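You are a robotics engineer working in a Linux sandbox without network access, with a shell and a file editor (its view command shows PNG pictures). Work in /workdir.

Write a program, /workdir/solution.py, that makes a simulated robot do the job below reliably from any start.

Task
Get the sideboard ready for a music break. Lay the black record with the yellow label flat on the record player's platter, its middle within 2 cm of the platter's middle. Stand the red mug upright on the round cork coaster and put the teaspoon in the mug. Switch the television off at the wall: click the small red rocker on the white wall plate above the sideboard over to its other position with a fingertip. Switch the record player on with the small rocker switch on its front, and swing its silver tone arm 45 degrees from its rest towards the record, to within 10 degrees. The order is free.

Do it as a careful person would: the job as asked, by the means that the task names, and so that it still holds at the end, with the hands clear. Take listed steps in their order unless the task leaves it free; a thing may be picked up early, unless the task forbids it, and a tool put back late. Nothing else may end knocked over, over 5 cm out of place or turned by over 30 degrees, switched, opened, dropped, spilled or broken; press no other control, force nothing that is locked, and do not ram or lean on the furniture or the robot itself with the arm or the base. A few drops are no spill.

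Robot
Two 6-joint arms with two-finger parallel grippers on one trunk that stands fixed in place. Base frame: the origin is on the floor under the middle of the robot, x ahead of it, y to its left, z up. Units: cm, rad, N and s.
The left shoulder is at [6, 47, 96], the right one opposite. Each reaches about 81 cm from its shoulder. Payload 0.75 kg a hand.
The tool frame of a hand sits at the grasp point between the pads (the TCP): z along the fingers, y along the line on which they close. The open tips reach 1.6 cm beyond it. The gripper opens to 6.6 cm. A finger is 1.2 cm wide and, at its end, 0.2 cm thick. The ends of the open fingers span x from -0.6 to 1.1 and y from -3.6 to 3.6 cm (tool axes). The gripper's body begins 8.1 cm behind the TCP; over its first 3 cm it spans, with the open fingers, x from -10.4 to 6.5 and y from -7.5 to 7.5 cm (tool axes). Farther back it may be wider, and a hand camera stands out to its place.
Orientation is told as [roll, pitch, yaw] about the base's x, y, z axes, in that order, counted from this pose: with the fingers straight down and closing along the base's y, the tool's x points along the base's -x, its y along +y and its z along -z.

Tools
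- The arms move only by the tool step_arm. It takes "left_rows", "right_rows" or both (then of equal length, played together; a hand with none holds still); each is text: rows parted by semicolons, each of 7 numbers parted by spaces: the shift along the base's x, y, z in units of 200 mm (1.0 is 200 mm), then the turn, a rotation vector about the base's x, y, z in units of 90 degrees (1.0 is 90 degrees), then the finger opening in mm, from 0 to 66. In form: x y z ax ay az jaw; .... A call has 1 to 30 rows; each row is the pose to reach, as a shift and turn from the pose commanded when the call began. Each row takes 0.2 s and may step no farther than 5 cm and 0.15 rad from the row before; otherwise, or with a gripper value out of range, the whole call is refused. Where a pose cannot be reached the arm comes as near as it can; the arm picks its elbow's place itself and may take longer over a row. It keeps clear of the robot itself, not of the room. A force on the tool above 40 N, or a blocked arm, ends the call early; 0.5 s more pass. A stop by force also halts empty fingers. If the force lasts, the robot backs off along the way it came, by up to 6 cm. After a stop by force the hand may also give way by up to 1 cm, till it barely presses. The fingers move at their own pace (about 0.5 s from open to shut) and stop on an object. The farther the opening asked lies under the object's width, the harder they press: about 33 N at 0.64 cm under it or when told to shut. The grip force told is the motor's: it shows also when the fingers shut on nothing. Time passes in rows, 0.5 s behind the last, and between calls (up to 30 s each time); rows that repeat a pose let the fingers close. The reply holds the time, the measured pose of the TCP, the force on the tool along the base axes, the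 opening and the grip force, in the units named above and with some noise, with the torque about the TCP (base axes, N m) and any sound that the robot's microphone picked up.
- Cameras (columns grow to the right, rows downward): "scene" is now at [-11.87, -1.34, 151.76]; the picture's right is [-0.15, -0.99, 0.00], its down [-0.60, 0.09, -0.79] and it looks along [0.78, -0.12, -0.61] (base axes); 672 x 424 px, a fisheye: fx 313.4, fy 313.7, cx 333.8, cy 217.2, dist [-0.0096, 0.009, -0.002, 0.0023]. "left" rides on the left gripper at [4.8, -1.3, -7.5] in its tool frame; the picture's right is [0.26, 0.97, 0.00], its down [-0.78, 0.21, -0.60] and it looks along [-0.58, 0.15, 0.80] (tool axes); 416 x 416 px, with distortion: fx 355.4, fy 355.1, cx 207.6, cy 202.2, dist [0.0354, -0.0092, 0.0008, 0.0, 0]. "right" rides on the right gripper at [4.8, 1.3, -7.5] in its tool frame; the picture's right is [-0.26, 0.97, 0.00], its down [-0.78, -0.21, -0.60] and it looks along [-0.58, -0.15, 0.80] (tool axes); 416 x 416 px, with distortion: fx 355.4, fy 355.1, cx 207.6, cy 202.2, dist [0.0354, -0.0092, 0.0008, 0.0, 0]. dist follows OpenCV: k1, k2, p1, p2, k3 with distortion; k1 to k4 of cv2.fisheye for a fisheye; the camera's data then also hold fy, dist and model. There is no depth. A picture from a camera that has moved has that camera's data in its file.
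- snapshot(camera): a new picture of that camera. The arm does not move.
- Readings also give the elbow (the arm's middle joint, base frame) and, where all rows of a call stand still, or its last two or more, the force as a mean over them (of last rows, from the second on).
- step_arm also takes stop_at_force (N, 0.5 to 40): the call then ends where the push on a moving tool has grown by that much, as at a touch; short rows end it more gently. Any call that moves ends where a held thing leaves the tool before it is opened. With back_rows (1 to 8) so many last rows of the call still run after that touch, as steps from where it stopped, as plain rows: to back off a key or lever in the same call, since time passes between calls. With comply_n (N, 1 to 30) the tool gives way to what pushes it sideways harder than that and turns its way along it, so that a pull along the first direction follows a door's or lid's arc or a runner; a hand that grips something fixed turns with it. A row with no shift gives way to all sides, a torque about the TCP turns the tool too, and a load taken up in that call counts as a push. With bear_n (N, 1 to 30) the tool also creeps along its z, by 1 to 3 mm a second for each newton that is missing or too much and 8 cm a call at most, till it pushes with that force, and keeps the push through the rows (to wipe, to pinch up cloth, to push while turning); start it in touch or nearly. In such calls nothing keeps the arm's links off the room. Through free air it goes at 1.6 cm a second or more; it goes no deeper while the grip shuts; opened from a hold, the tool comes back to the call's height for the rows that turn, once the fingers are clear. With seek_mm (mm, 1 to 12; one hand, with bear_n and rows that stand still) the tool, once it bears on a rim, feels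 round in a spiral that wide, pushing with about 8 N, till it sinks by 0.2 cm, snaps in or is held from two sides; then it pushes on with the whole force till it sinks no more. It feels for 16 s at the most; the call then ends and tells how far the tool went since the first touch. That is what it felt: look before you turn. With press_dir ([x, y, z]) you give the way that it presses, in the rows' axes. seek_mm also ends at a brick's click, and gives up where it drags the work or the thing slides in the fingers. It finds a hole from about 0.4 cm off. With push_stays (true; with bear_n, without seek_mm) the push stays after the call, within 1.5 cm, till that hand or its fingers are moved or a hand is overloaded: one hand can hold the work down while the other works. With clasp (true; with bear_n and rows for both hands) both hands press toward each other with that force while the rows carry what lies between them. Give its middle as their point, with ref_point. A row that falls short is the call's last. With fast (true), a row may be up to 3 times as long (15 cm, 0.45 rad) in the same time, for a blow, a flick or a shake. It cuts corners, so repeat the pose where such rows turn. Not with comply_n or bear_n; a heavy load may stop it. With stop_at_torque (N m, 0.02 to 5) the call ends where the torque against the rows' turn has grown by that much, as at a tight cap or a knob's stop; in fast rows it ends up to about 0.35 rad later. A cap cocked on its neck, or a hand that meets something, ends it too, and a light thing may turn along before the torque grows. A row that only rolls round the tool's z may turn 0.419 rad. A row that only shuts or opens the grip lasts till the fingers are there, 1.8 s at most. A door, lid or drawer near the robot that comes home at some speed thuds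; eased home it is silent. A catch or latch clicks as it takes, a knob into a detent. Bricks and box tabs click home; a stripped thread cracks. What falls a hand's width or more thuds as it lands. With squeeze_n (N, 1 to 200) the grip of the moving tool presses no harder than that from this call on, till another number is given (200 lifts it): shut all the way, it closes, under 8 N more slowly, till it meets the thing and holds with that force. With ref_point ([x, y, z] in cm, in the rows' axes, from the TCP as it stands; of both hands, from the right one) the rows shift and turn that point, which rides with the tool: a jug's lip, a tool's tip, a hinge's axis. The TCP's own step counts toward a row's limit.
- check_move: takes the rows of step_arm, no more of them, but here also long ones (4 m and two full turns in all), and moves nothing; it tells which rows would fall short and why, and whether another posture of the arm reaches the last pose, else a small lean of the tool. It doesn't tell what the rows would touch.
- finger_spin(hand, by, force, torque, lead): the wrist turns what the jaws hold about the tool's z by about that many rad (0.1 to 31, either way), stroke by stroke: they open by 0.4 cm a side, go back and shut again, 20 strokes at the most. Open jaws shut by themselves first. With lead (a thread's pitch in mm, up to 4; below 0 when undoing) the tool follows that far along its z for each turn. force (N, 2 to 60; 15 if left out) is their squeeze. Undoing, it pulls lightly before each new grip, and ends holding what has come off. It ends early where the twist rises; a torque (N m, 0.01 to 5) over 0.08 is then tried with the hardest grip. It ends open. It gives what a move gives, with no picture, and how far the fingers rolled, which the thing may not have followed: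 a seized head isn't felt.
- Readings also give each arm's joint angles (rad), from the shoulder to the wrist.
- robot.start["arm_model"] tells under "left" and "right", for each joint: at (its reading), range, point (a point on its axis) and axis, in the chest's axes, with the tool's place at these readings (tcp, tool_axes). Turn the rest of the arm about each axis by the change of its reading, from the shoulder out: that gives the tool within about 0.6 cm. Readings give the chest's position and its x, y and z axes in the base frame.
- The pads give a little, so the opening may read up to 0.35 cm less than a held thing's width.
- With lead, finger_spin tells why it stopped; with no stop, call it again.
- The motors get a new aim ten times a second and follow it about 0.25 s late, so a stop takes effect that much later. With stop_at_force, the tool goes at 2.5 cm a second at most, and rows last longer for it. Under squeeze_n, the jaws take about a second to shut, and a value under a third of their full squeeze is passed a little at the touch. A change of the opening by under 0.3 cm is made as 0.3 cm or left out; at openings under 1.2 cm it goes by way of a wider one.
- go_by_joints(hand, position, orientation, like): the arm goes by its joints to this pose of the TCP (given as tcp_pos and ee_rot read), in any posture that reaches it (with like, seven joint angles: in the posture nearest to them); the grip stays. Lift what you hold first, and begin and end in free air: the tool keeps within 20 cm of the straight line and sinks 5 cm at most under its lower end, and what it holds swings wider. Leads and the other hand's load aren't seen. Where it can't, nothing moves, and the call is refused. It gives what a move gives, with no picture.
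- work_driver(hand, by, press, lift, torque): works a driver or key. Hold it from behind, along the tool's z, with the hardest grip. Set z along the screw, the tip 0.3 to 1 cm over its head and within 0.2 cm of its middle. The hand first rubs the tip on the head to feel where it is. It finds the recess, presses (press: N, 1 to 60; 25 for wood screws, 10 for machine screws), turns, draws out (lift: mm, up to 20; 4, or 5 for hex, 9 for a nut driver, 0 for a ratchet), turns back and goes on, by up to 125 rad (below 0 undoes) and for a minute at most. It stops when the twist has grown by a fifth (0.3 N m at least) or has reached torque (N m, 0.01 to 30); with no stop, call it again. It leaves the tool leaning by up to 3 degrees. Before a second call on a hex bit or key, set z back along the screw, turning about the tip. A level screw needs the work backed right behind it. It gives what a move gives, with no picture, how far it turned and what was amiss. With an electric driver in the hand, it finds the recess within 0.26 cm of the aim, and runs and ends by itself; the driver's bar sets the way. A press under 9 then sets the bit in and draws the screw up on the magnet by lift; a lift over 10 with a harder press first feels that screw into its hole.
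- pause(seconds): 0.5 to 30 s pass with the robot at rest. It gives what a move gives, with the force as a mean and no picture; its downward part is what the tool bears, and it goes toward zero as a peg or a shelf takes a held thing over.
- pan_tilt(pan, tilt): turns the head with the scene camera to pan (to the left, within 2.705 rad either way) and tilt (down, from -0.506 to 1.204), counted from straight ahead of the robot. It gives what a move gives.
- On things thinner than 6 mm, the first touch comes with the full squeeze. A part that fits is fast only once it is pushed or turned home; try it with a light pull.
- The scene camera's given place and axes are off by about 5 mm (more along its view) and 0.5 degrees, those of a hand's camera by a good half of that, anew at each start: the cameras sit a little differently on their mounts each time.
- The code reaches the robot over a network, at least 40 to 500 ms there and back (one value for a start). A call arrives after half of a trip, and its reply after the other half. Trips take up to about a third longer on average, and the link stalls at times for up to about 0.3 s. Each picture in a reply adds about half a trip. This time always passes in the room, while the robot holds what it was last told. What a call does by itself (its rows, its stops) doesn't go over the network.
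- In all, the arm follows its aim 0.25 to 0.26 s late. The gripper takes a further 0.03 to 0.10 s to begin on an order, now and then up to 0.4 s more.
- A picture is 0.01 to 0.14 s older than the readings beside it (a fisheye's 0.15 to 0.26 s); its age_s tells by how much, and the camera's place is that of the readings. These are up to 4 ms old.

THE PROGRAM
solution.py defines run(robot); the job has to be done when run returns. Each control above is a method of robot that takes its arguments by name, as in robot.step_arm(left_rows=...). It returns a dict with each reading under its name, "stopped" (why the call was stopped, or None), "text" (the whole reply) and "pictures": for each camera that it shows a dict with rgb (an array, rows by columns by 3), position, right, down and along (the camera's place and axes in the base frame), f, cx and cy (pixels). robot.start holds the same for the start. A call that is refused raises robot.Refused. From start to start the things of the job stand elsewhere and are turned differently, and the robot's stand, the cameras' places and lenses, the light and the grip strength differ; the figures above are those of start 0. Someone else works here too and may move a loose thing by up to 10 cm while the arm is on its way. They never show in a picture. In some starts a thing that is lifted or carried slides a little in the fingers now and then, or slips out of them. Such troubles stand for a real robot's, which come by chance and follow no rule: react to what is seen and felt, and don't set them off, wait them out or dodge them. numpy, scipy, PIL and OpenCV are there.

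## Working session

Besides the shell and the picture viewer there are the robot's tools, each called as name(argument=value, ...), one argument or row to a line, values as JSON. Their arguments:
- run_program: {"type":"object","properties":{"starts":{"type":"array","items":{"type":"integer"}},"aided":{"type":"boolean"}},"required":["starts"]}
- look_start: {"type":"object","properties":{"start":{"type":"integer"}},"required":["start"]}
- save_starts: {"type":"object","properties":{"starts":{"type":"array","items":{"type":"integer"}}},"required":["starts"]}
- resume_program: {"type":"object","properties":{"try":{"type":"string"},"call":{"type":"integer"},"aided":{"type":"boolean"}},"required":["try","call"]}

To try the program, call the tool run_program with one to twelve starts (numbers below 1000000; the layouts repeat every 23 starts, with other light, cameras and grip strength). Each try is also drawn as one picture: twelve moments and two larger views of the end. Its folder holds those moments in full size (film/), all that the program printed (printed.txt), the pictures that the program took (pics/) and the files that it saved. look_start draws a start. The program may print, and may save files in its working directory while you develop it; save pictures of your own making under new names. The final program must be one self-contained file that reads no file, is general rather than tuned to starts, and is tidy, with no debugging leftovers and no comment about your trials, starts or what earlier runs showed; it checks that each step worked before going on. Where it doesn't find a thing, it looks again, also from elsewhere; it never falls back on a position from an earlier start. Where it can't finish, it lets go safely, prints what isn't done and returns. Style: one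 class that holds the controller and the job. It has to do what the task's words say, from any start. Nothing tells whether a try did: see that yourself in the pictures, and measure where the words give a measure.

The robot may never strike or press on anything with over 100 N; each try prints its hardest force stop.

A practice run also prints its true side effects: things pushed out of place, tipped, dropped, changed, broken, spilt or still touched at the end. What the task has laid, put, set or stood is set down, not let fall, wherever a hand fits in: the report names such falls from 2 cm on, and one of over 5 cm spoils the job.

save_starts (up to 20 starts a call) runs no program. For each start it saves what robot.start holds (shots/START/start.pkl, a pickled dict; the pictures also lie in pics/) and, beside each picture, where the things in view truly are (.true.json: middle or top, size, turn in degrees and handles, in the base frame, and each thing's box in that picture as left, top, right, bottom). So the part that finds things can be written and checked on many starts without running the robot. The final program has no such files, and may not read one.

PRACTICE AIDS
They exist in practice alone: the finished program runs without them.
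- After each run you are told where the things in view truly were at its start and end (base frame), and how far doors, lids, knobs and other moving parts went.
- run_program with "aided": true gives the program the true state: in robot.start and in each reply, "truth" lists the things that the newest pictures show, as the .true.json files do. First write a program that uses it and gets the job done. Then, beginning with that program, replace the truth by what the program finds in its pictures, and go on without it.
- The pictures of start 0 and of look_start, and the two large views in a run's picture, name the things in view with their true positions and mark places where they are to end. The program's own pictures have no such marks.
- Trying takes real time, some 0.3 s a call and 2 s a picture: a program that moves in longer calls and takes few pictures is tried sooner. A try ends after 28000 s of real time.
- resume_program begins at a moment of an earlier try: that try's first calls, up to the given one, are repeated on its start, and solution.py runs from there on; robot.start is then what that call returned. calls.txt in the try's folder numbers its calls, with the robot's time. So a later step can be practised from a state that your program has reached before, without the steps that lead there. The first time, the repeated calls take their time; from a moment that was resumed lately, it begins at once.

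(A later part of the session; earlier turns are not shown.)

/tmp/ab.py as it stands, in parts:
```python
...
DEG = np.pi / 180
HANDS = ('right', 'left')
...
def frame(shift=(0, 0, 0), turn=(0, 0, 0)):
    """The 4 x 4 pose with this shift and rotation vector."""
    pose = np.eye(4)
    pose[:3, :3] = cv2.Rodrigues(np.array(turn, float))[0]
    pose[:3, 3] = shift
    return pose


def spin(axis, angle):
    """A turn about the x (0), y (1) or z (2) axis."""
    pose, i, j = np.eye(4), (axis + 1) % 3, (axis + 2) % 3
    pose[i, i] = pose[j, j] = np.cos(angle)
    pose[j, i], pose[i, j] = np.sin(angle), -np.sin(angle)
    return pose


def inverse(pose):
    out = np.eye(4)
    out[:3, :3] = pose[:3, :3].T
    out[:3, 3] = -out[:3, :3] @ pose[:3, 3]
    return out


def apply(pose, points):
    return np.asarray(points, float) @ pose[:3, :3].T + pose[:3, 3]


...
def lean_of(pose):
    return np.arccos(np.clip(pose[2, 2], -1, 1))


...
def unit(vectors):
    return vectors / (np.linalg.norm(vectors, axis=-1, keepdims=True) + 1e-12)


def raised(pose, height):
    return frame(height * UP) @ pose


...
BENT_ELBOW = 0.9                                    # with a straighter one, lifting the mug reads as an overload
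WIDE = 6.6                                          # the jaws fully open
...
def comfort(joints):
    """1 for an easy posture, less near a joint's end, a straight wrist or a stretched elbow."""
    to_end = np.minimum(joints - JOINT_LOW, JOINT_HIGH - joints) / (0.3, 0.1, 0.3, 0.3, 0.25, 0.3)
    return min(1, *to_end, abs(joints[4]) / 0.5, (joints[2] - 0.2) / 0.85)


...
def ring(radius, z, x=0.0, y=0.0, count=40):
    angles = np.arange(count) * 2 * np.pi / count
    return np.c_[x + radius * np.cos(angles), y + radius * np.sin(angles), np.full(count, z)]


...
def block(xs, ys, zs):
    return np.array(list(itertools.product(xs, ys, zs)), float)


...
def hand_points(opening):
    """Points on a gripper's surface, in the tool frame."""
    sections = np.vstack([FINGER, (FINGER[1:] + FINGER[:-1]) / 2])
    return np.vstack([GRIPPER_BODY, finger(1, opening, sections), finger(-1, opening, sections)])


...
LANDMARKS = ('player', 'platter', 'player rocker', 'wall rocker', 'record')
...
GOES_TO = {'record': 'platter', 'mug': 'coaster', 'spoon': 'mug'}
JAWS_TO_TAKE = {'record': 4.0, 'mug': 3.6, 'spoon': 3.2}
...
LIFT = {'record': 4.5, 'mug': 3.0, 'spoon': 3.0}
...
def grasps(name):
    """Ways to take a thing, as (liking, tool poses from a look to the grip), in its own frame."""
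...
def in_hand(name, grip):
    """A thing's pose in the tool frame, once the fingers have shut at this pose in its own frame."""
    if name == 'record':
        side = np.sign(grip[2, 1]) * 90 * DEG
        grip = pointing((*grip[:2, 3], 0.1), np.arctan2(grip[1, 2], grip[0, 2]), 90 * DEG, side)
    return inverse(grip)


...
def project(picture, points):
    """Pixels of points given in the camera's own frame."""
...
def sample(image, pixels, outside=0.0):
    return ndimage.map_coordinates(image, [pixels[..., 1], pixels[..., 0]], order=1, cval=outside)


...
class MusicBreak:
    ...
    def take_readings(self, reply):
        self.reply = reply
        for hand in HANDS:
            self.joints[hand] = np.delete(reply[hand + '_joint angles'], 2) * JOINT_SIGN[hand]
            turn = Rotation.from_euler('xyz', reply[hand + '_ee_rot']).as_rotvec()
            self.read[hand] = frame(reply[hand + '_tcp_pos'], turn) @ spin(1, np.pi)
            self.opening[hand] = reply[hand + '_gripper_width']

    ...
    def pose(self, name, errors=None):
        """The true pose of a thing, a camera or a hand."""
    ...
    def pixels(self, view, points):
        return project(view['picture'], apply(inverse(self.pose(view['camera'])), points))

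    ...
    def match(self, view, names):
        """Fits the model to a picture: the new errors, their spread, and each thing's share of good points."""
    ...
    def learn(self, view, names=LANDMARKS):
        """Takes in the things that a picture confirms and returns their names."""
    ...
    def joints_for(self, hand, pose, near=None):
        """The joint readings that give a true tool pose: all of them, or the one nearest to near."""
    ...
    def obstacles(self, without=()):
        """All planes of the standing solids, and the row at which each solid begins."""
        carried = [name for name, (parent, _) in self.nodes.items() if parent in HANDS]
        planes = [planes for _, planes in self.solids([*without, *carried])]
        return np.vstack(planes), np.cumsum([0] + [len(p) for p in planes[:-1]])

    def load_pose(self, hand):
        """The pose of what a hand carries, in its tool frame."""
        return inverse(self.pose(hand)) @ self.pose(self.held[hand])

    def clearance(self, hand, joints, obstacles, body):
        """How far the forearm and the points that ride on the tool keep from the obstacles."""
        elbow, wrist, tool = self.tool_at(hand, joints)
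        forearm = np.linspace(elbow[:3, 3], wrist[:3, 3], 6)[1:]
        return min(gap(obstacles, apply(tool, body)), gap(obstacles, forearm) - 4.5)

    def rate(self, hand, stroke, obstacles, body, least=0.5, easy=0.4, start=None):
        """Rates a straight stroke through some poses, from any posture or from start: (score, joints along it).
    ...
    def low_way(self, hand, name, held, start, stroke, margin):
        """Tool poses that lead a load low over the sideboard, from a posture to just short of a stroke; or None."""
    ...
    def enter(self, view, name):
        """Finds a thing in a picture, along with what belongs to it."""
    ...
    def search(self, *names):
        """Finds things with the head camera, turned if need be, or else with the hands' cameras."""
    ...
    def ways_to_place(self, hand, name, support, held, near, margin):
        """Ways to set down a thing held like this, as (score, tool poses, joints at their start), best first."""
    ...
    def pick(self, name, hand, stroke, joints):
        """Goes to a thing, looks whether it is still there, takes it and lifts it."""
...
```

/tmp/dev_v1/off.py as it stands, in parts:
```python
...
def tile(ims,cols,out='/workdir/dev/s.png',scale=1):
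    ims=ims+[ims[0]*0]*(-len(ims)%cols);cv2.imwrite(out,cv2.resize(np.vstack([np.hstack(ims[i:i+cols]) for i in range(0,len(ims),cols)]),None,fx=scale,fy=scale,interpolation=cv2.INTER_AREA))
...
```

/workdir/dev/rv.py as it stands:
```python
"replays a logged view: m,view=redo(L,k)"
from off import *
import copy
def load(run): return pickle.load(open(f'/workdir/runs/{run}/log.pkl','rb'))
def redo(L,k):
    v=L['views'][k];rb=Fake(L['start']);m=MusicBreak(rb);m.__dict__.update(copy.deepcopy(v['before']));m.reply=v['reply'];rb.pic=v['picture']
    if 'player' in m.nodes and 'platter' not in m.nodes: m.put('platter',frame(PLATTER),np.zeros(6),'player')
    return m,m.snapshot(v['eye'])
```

```bash
cd /workdir/dev && export OMP_NUM_THREADS=1 OPENBLAS_NUM_THREADS=1; grep "find.*spoon\|turn.*red" ../runs/018_start231/trace.txt | head -12; cat k27.py; cat > k33.py <<'E'
from rv import *
L=load(sys.argv[1]);m,v=redo(L,int(sys.argv[2]));name=sys.argv[3];support=GOES_TO[name]
m.learn(v,[n for n in LANDMARKS if n!=name]);m.enter(v,name)
self=m;pose, obstacles, picks = self.pose(name), self.obstacles([name]), []
body = hand_points(JAWS_TO_TAKE[name])
for hand, (liking, stroke) in itertools.product(HANDS, grasps(name)):
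    rated = self.rate(hand, [pose @ p for p in stroke], obstacles, body[body[:, 2] < -0.5])
    if (rated and self.clearance(hand, rated[1][0], obstacles, hand_points(WIDE)) > 1 and (name != 'mug' or rated[1][-1][2] > BENT_ELBOW)):
        picks.append((rated[0] + liking, hand, stroke, rated[1][0]))
plans=[];good=0
for score, hand, stroke, joints in sorted(picks, key=lambda pick: -pick[0]):
    ways = self.ways_to_place(hand, name, support, in_hand(name, stroke[-1]), joints, 1)
    plans += [(score + way[0], hand, stroke, joints, way[1],way[2]) for way in ways[:2]];good+=bool(ways)
    if good==25: break
plans.sort(key=lambda p:-p[0])
for s,hand,stroke,joints,placing,q in plans[:16]:
    lifted = self.joints_for(hand, raised(pose @ stroke[-1], LIFT[name]), joints)
    low=lifted is not None and bool(self.low_way(hand, name, in_hand(name, stroke[-1]), lifted, placing, 0.7))
    e=placing[-1];qe=self.joints_for(hand,e,q);b=hand_points(2.6);b=b[b[:,2]<-.5]
    print('%.2f'%s,hand,'grasp tilt %.0f'%(np.arccos(-stroke[-1][2,2])/DEG),'az %.0f'%(np.arctan2(e[1,2],e[0,2])/DEG),'tilt %.0f'%(np.arccos(-e[2,2])/DEG),'xz %.1f'%e[2,0],'clear %.1f'%self.clearance(hand,qe,self.obstacles([name,support]),b),'comfort %.2f'%comfort(qe),'q3 %.2f'%qe[2],low)
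E
python3 k33.py 018_start231 $(grep "find.*spoon True" ../runs/018_start231/trace.txt | tail -1 | awk '{print $3}') spoon
```

```text
[6] turn 1 red 0.0 0.00
[6] find 1 spoon True score 0.30 [ 47.5 -67.   69. ] 128
[93] turn 20 red 290.0 0.34
[133] turn 25 red 275.0 0.72
[165] turn 31 red 325.0 0.60
[167] turn 32 red 325.0 0.60
[170] find 33 spoon False score 0.12
[175] find 34 spoon True score 0.30 [ 47.5 -66.5  69. ] 128
[178] find 35 spoon False score 0.18
[182] find 36 spoon True score 0.26 [ 46.5 -22.   69. ] 15
[186] find 37 spoon True score 0.76 [ 45.76 -21.26  69.  ] 15
[227] turn 43 red 325.0 0.51
"Monte Carlo: loose things moved by up to 10 cm"
import sys;S=sys.argv[1:];sys.argv=sys.argv[:1]
from o4 import *
def one(a):
    s,n,seed=a;rng=np.random.default_rng(seed);m=world(s);m.put('record',m.pose('platter'),np.zeros(6));o=m.place('player')-[52.4,12,69]
    if n=='spoon': m.put('mug',raised(m.pose('coaster'),.6)@spin(2,rng.uniform(0,6.28)),np.zeros(6))
    p0=m.pose(n)
    for _ in range(200*(seed>0)):
        a=rng.uniform(0,6.28);p=frame(rng.uniform(4,10)*np.array([np.cos(a),np.sin(a),0]))@p0@spin(2,rng.normal()*.3);pts=hull_points(n,p)
        if gap(m.obstacles([n,'room']),pts+(0,0,.05))>1 and p[0,3]-o[0]>38.5 and p[1,3]-o[1]>-51: m.put(n,p,np.zeros(6));break
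    w=m.place(n)-o;y=yaw_of(m.pose(n))/DEG
    return f"{s} {w[:2].round()} {y:.0f} {do(m,n)}"
if __name__=='__main__':
    from multiprocessing import Pool
    n,seed=S[0],int(S[1]);R=Pool(2).map(one,[(s,n,seed*(100+s)) for s in map(int,S[2:])] if S[2:] else [(s,n,seed*(100+s)) for s in range(23)],1)
    print(*[r for r in R if 'low' not in r or 'ASIDE' in r or 'HIGH' in r or S[2:]],sep='\n');print(sum('low' in r for r in R),'low of',len(R))
2.58 right grasp tilt 0 az 55 tilt 72 xz 1.0 clear 2.4 comfort 1.00 q3 1.51 True
2.57 right grasp tilt 0 az 70 tilt 72 xz 1.0 clear 1.3 comfort 1.00 q3 1.30 True
2.55 right grasp tilt 12 az 55 tilt 60 xz 0.9 clear 4.2 comfort 1.00 q3 1.46 True
2.49 right grasp tilt 12 az -20 tilt 60 xz 0.9 clear 2.8 comfort 1.00 q3 1.25 True
2.37 right grasp tilt 0 az 10 tilt 72 xz -1.0 clear 5.6 comfort 1.00 q3 1.62 False
2.36 right grasp tilt 12 az 70 tilt 60 xz -0.9 clear 2.4 comfort 1.00 q3 1.28 True
2.35 right grasp tilt 12 az 55 tilt 60 xz -0.9 clear 4.2 comfort 1.00 q3 1.47 True
2.32 right grasp tilt 0 az -5 tilt 72 xz -1.0 clear 4.8 comfort 1.00 q3 1.48 False
2.02 right grasp tilt 36 az -5 tilt 36 xz -0.6 clear 7.2 comfort 1.00 q3 1.17 False
2.01 right grasp tilt 36 az 10 tilt 36 xz -0.6 clear 7.2 comfort 0.98 q3 1.26 False
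1.99 right grasp tilt 36 az 55 tilt 60 xz 0.9 clear 3.6 comfort 1.00 q3 1.58 False
1.97 right grasp tilt 36 az -5 tilt 36 xz 0.6 clear 7.4 comfort 1.00 q3 1.17 False
0.91 right grasp tilt 12 az 70 tilt 60 xz 0.9 clear 1.5 comfort 1.00 q3 1.28 True
0.90 right grasp tilt 12 az 55 tilt 60 xz 0.9 clear 3.0 comfort 1.00 q3 1.47 True
0.71 right grasp tilt 12 az 70 tilt 60 xz -0.9 clear 2.1 comfort 1.00 q3 1.28 True
0.63 right grasp tilt 12 az 85 tilt 60 xz -0.9 clear 0.9 comfort 0.93 q3 0.99 True
```

```bash
cd /workdir/dev && export OMP_NUM_THREADS=1 OPENBLAS_NUM_THREADS=1; cat > s2.py <<'E'
from rv import *
D=pickle.load(open('held.pkl','rb'))
t=np.linspace(0,1,14)[:,None]
def seg(a,b,n): return np.linspace(a,b,n)
def model():
    P=[];N=[]
    for s in(1,-1):
        P+=list(seg((-6.3,s*.64,.25),(2.6,s*.28,.25),24));N+=[(0,s,0)]*24
    P+=list(seg((-6.5,-.5,.25),(-6.5,.5,.25),14));N+=[(-1,0,0)]*14
    r=ring(1,0,count=16);P+=list(r*(1.85,1.25,1)+(4.7,0,.6));N+=list(r)
    return np.array(P),np.array(N,float)
P,N=model()
def scores(m,v,h,grid,sig=2.0,cap=.06):
    held=m.load_pose(h);cam=inverse(m.pose(v['camera']))@m.pose(h)
    g=np.log(cv2.GaussianBlur(v['rgb'].mean(-1),(0,0),sig)+25);gy,gx=np.gradient(g);out=[]
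    pinch=frame((0,0,1.2))
    for slide,swing,off in grid:
        pose=cam@pinch@spin(1,swing*DEG)@inverse(pinch)@held@frame((slide,0,off))
        px=project(v['picture'],apply(pose,P));q=project(v['picture'],apply(pose,P+.01*np.c_[-N[:,1],N[:,0],N[:,2]]));a=unit(q-px)
        e=np.minimum(abs(sample(gx,px)*a[:,1]-sample(gy,px)*a[:,0])/cap,1);out.append(e.mean())
    return np.array(out)
if __name__=='__main__':
  grid=block(np.arange(-.6,3,.1),np.arange(-40,41,2),[-.15,0,.15])
  near=(abs(grid[:,0])<.45)&(abs(grid[:,1])<7)
  for d in D:
    if d['stage']!='set_down': continue
    m,v=redo(d['L'],d['k']);h=v['eye'];s=scores(m,v,h,grid);p=m.pose('spoon');held=m.load_pose(h)
    k=np.argmax(s);far=(abs(grid[:,0])>1)|(abs(grid[:,1])>14)
    print(d['run'][:3],d['run'][-3:],'x%+.0f'%np.sign(held[0,0]),'true swing %+.0f'%(d['T']['tilt']-np.arctan2(-p[2,0],p[2,2])/DEG) if d['T'] else '','best',grid[k].round(2),'%.2f near %.2f far %.2f'%(s[k],s[near].max(),s[far].max()),grid[far][np.argmax(s[far])].round(1))
E
time python3 s2.py
```

```text
016 201 x+1 true swing -1 best [-0.2   4.   -0.15] 0.54 near 0.54 far 0.47 [-0.6 16.   0.2]
016 201 x+1 true swing -0 best [-0.2   4.   -0.15] 0.52 near 0.52 far 0.47 [-0.6 16.   0.2]
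016 201 x+1 true swing +0 best [-0.6   8.   -0.15] 0.55 near 0.54 far 0.49 [  0.3 -16.   -0.2]
016 201 x+1 true swing -1 best [-0.2   2.   -0.15] 0.55 near 0.55 far 0.46 [-0.6 16.   0.2]
016 201 x+1 true swing -0 best [-0.2   2.   -0.15] 0.54 near 0.54 far 0.46 [  0.4 -16.   -0.2]
016 201 x+1 true swing -1 best [-0.3   4.   -0.15] 0.58 near 0.58 far 0.47 [  0.5 -16.    0. ]
016 207 x+1 true swing -1 best [-0.4  12.   -0.15] 0.59 near 0.57 far 0.58 [-0.6 16.  -0.2]
016 209 x-1 true swing +1 best [ 0.1   0.   -0.15] 0.87 near 0.87 far 0.66 [ 1.1  2.  -0.2]
016 209 x+1 true swing -1 best [ 0.1 -4.   0. ] 0.48 near 0.48 far 0.44 [  0.3 -16.    0.2]
016 210 x-1 true swing -2 best [-0.1   0.   -0.15] 0.73 near 0.73 far 0.61 [-0.6 16.   0.2]
017 118 x-1 true swing +1 best [-0.1   4.    0.15] 0.71 near 0.71 far 0.66 [ 2.9 16.   0. ]
017 202 x-1 true swing -2 best [0.1 0.  0. ] 0.83 near 0.83 far 0.74 [-0.5 20.   0. ]
017 212 x-1 true swing -2 best [-0.1   0.    0.15] 0.71 near 0.71 far 0.61 [-0.4 16.   0. ]
017 213 x-1 true swing -1 best [ 0.1   6.   -0.15] 0.81 near 0.81 far 0.66 [ 1.5  8.  -0.2]
017 214 x-1 true swing -2 best [ 0.1   0.   -0.15] 0.85 near 0.85 far 0.68 [ 1.3  4.  -0.2]
017 215 x-1 true swing -3 best [-0.    0.   -0.15] 0.72 near 0.72 far 0.61 [ 1.2  6.  -0.2]
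017 216 x-1 true swing +3 best [ 0.1   4.   -0.15] 0.80 near 0.80 far 0.68 [ 1.4  6.  -0.2]
017 217 x+1 true swing -1 best [-0.3   6.   -0.15] 0.54 near 0.54 far 0.48 [  0.3 -16.   -0.2]
017 218 x+1 true swing +0 best [-0.3   4.   -0.15] 0.53 near 0.53 far 0.49 [-0.6 16.   0. ]
017 219 x+1 true swing +4 best [ 0.1  -6.   -0.15] 0.58 near 0.58 far 0.52 [  0.5 -16.    0. ]
017 220 x+1 true swing -0 best [-0.1  -2.   -0.15] 0.48 near 0.48 far 0.41 [-0.6 16.  -0.2]
017 232 x-1 true swing +2 best [-0.2  14.   -0.15] 0.75 near 0.74 far 0.74 [-0.3 16.  -0.2]
017 232 x+1 true swing -0 best [-0.3   2.   -0.15] 0.51 near 0.51 far 0.43 [ 1.1 -6.  -0.2]
018 217 x+1 true swing -1 best [-0.1   2.   -0.15] 0.51 near 0.51 far 0.48 [-0.6 16.  -0.2]
018 221 x-1 true swing -1 best [-0.1   2.    0.15] 0.67 near 0.67 far 0.62 [-0.2 16.  -0.2]
018 222 x-1 true swing -2 best [-0.3   2.    0.15] 0.82 near 0.82 far 0.72 [-0.6 16.  -0.2]
018 223 x-1 true swing +29 best [ 2.    6.   -0.15] 0.67 near 0.53 far 0.67 [ 2.   6.  -0.2]
018 224 x+1 true swing -1 best [  0.1  -14.    -0.15] 0.44 near 0.43 far 0.44 [  0.1 -16.   -0.2]
018 226 x-1 true swing -1 best [-0.    0.   -0.15] 0.77 near 0.77 far 0.62 [1.5 4.  0.2]
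018 227 x+1 true swing -1 best [-0.4  10.   -0.15] 0.57 near 0.55 far 0.56 [-0.5 16.   0. ]
018 228 x+1 true swing -1 best [-0.2   8.   -0.15] 0.55 near 0.53 far 0.53 [-0.4 18.   0. ]
018 229 x+1 true swing -2 best [-0.3   2.   -0.15] 0.57 near 0.57 far 0.48 [  0.5 -16.    0.2]
018 230 x+1 true swing -2 best [-0.6  12.   -0.15] 0.56 near 0.55 far 0.54 [-0.6 16.  -0.2]
018 231 x-1 true swing +0 best [-0.1   0.   -0.15] 0.73 near 0.73 far 0.59 [  0.2 -16.   -0.2]
018 234 x-1 true swing -1 best [-0.2  0.   0. ] 0.70 near 0.70 far 0.59 [-0.4 18.  -0.2]
real	0m48.241s
user	0m44.880s
sys	0m0.221s
```

```bash
cd /workdir/dev && export OMP_NUM_THREADS=1 OPENBLAS_NUM_THREADS=1; cat > s3.py <<'E'
from rv import *
D=[d for d in pickle.load(open('held.pkl','rb')) if d['stage']=='set_down'];ims=[];Ls={}
for d in D[5:]:
    L=Ls.setdefault(d['run'],load(d['run']));k=d['k']+1
    if L['views'][k]['eye']!='scene': continue
    m,v=redo(L,k);p=m.pose('spoon');c=np.int32(m.pixels(v,p[:3,3]));im=np.ascontiguousarray(v['picture']['rgb'][...,::-1])
    crop=cv2.resize(im[c[1]-36:c[1]+36,c[0]-36:c[0]+36],None,fx=3,fy=3,interpolation=cv2.INTER_CUBIC)
    for q in m.pixels(v,apply(p,[(-6.5,0,0),(6.5,0,.4)])): cv2.circle(crop,tuple(np.int32((q-c+36.5)*3)),2,(0,255,0),-1)
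    cv2.putText(crop,d['run'][:3]+'/'+d['run'][-3:],(4,14),0,.5,(0,255,255),1);ims.append(crop);Ls={}
tile(ims[-24:],6)
E
python3 s3.py
```

```text
(no output)
```

View /workdir/dev/s.png

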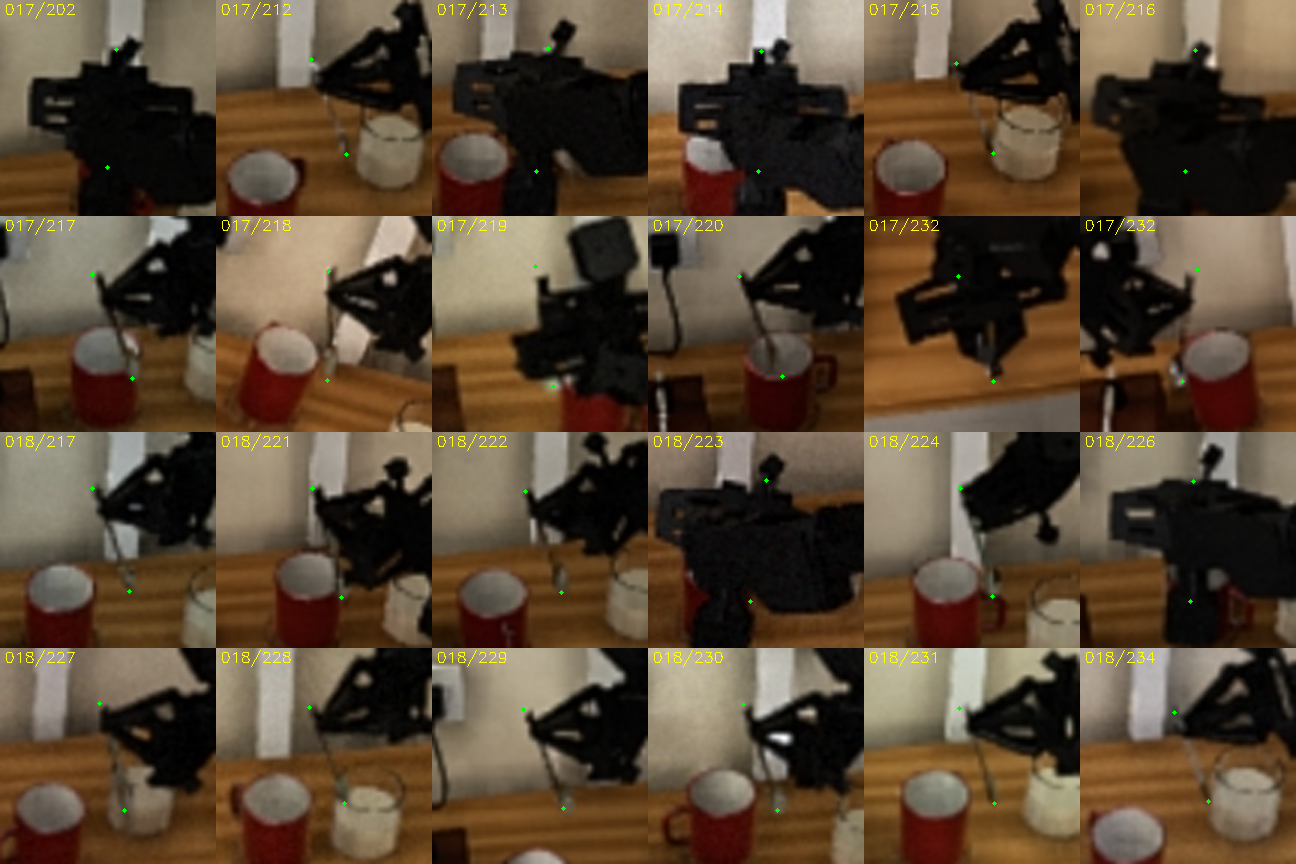

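```bash
cd /workdir/dev && export OMP_NUM_THREADS=1 OPENBLAS_NUM_THREADS=1; cat > s4.py <<'E'
"true slides in the fingers: change of the distance TCP-centre and of the tilt against the model"
from rv import *
import re,os
TN={'mug':'red mug','spoon':'teaspoon','record':'sea songs record'};cnt={}
for run in sorted(os.path.basename(p) for a in sys.argv[1:] for p in glob.glob(f'/workdir/runs/{a}*')):
    L=load(run);call=0;name=None;k=None;ref=None
    for l in open(f'/workdir/runs/{run}/trace.txt'):
        g=re.search(r"view (\d+) (right|left)",l)
        if g: k=int(g[1])
        g=re.search(r'>> set_down (\w+)',l)
        if g:
            name=g[1];m,v=redo(L,k);h=v['eye'];held=m.load_pose(h);ref=None;out=[];cnt[name]=cnt.get(name,0)+1;todo=[call]
        g=re.match(r'\[\d+\]\s+(\d+) (step|go_b|pan_)',l)
        if g:
            call=int(g[1])
            if name: todo.append(call)
        if name and ('!!' in l or re.search(r'>> (stand|lay|put)',l)):
            for c in todo:
                r=L['log'][c-1][2];T=[t for t in r.get('truth',[]) if t['name']==TN[name]]
                if r[h+'_gripper_width']>2: break
                if not T: continue
                m.take_readings(r);p=m.pose(h)@held
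                cen=apply(p,(1.65,0,4.5) if name=='mug' else (0,0,.3));tilt=np.arctan2(-p[2,0],p[2,2])/DEG if name=='spoon' else lean_of(p)/DEG
                e=np.r_[np.array(T[0]['centre'])-cen,T[0]['tilt']-tilt];ref=e if ref is None else ref
                out.append((c,e-ref,r[h+'_gripper_width'],bool(r['stopped'])))
            if any(abs(e[2])>1 or abs(e[3])>8 for _,e,_,_ in out[:-1 if name=='record' else None]): print(run,name,*[f'{c}:{e.round(1)} w{w}{"!"*s}' for c,e,w,s in out])
            name=None
print(cnt)
E
python3 s4.py 014 015 016 017 018 2>&1 | sed 's/  */ /g' | cut -c1-330
```

```text
015_start206 spoon 83:[0. 0. 0. 0.] w1.1 84:[ 0.1 -0. -0. -0.1] w1.1 85:[-0.1 0.3 0.1 14.9] w1.1 86:[-0.3 0.7 -0.3 -0.5] w1.1 87:[-0.4 0.7 -0.3 -0.5] w1.1 88:[-0.4 0.7 -0.3 -0.2] w1.1
015_start207 mug 38:[0. 0. 0. 0.] w0.79 39:[-1354.7 6721.4 -6091.8 129.4] w0.0!
015_start208 spoon 75:[0. 0. 0. 0.] w1.08 76:[-0.1 -0.1 -0.2 17.2] w1.08 77:[-0.2 0. -0.2 -0.1] w1.08 78:[-0.1 -0. -0.2 -0.7] w1.08 79:[-0.1 -0.1 -0.1 -0.3] w1.08
015_start209 mug 41:[0. 0. 0. 0.] w0.7 42:[ 8.3 0.6 -6. -15.2] w0.0!
015_start209 spoon 130:[0. 0. 0. 0.] w1.09 131:[-0. 0. 0. 0.] w1.09 132:[-0.1 -0.2 0.1 26.2] w1.09 133:[-0.4 -0.1 -0. -2.4] w1.09 134:[-0.4 -0.1 -0.1 -2.5] w1.09 135:[-0.3 -0.1 -0.1 -2. ] w1.09 136:[-0.8 -0.1 0.2 -8.6] w1.09
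015_start209 spoon 151:[0. 0. 0. 0.] w1.09 152:[ 0. 0.1 -0.3 2.9] w1.09 153:[ -0.1 -0.3 -0.3 -46.4] w1.09 154:[ -0.5 -0.2 -0.5 -134.4] w1.09 155:[ -0.5 -0.1 -0.5 -139.3] w1.09 156:[ -0.6 -0.2 -0.5 -136.2] w1.09 157:[ -1.6 -0. 0.2 -121.6] w1.09
015_start209 spoon 209:[0. 0. 0. 0.] w1.12 210:[ 0. 0.1 -0.5 -4. ] w1.12 211:[ -0.6 -1.1 -0.2 -45.3] w1.12 212:[ -1.1 -0.6 -1.1 -137.9] w1.12 213:[ -1.3 -0.6 -1. -140. ] w1.12 214:[ -1.4 -0.6 -1. -138.9] w1.12 215:[ -2.7 -0.4 -0.4 -123.8] w1.12
015_start210 spoon 63:[0. 0. 0. 0.] w1.09 64:[-0. -0.1 -0. 0.1] w1.09 65:[ 0. 0.4 0. 12.2] w1.09 66:[-0.2 0.6 -0.2 -0.2] w1.09 67:[-0.3 0.6 -0.1 -1.1] w1.09 68:[-0.3 0.6 -0.2 -0.3] w1.09
018_start223 spoon 71:[0. 0. 0. 0.] w1.08 72:[-0.1 0.2 0. -0.2] w1.08 73:[ 2.4 -1.2 -2.2 30.3] w1.11 74:[ 2.3 -1.2 -2.2 29.8] w1.11 75:[ 3.6 -1.6 -1.8 43.1] w1.11 76:[ 5.3 -2.5 -0.5 63.4] w1.11
018_start228 mug 49:[0. 0. 0. 0.] w0.55 50:[ 0.2 0. 0. -6. ] w0.55 51:[ 0.3 0.4 0. -8.7] w0.55 52:[ 0.4 0.4 -0. -8. ] w0.55 53:[ 0.3 0.3 -0.1 -8.8] w0.55!
018_start229 mug 50:[0. 0. 0. 0.] w0.5 51:[-0.1 -0. 0. -3.8] w0.5 52:[-0.1 -0.1 -0. -2.4] w0.5 53:[-0.1 -0.1 0. -7.7] w0.5 54:[-0.1 -0.1 0. -8.3] w0.5 55:[-0.1 -0.1 0.1 -7.9] w0.48
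{'record': 46, 'mug': 63, 'spoon': 59}
```

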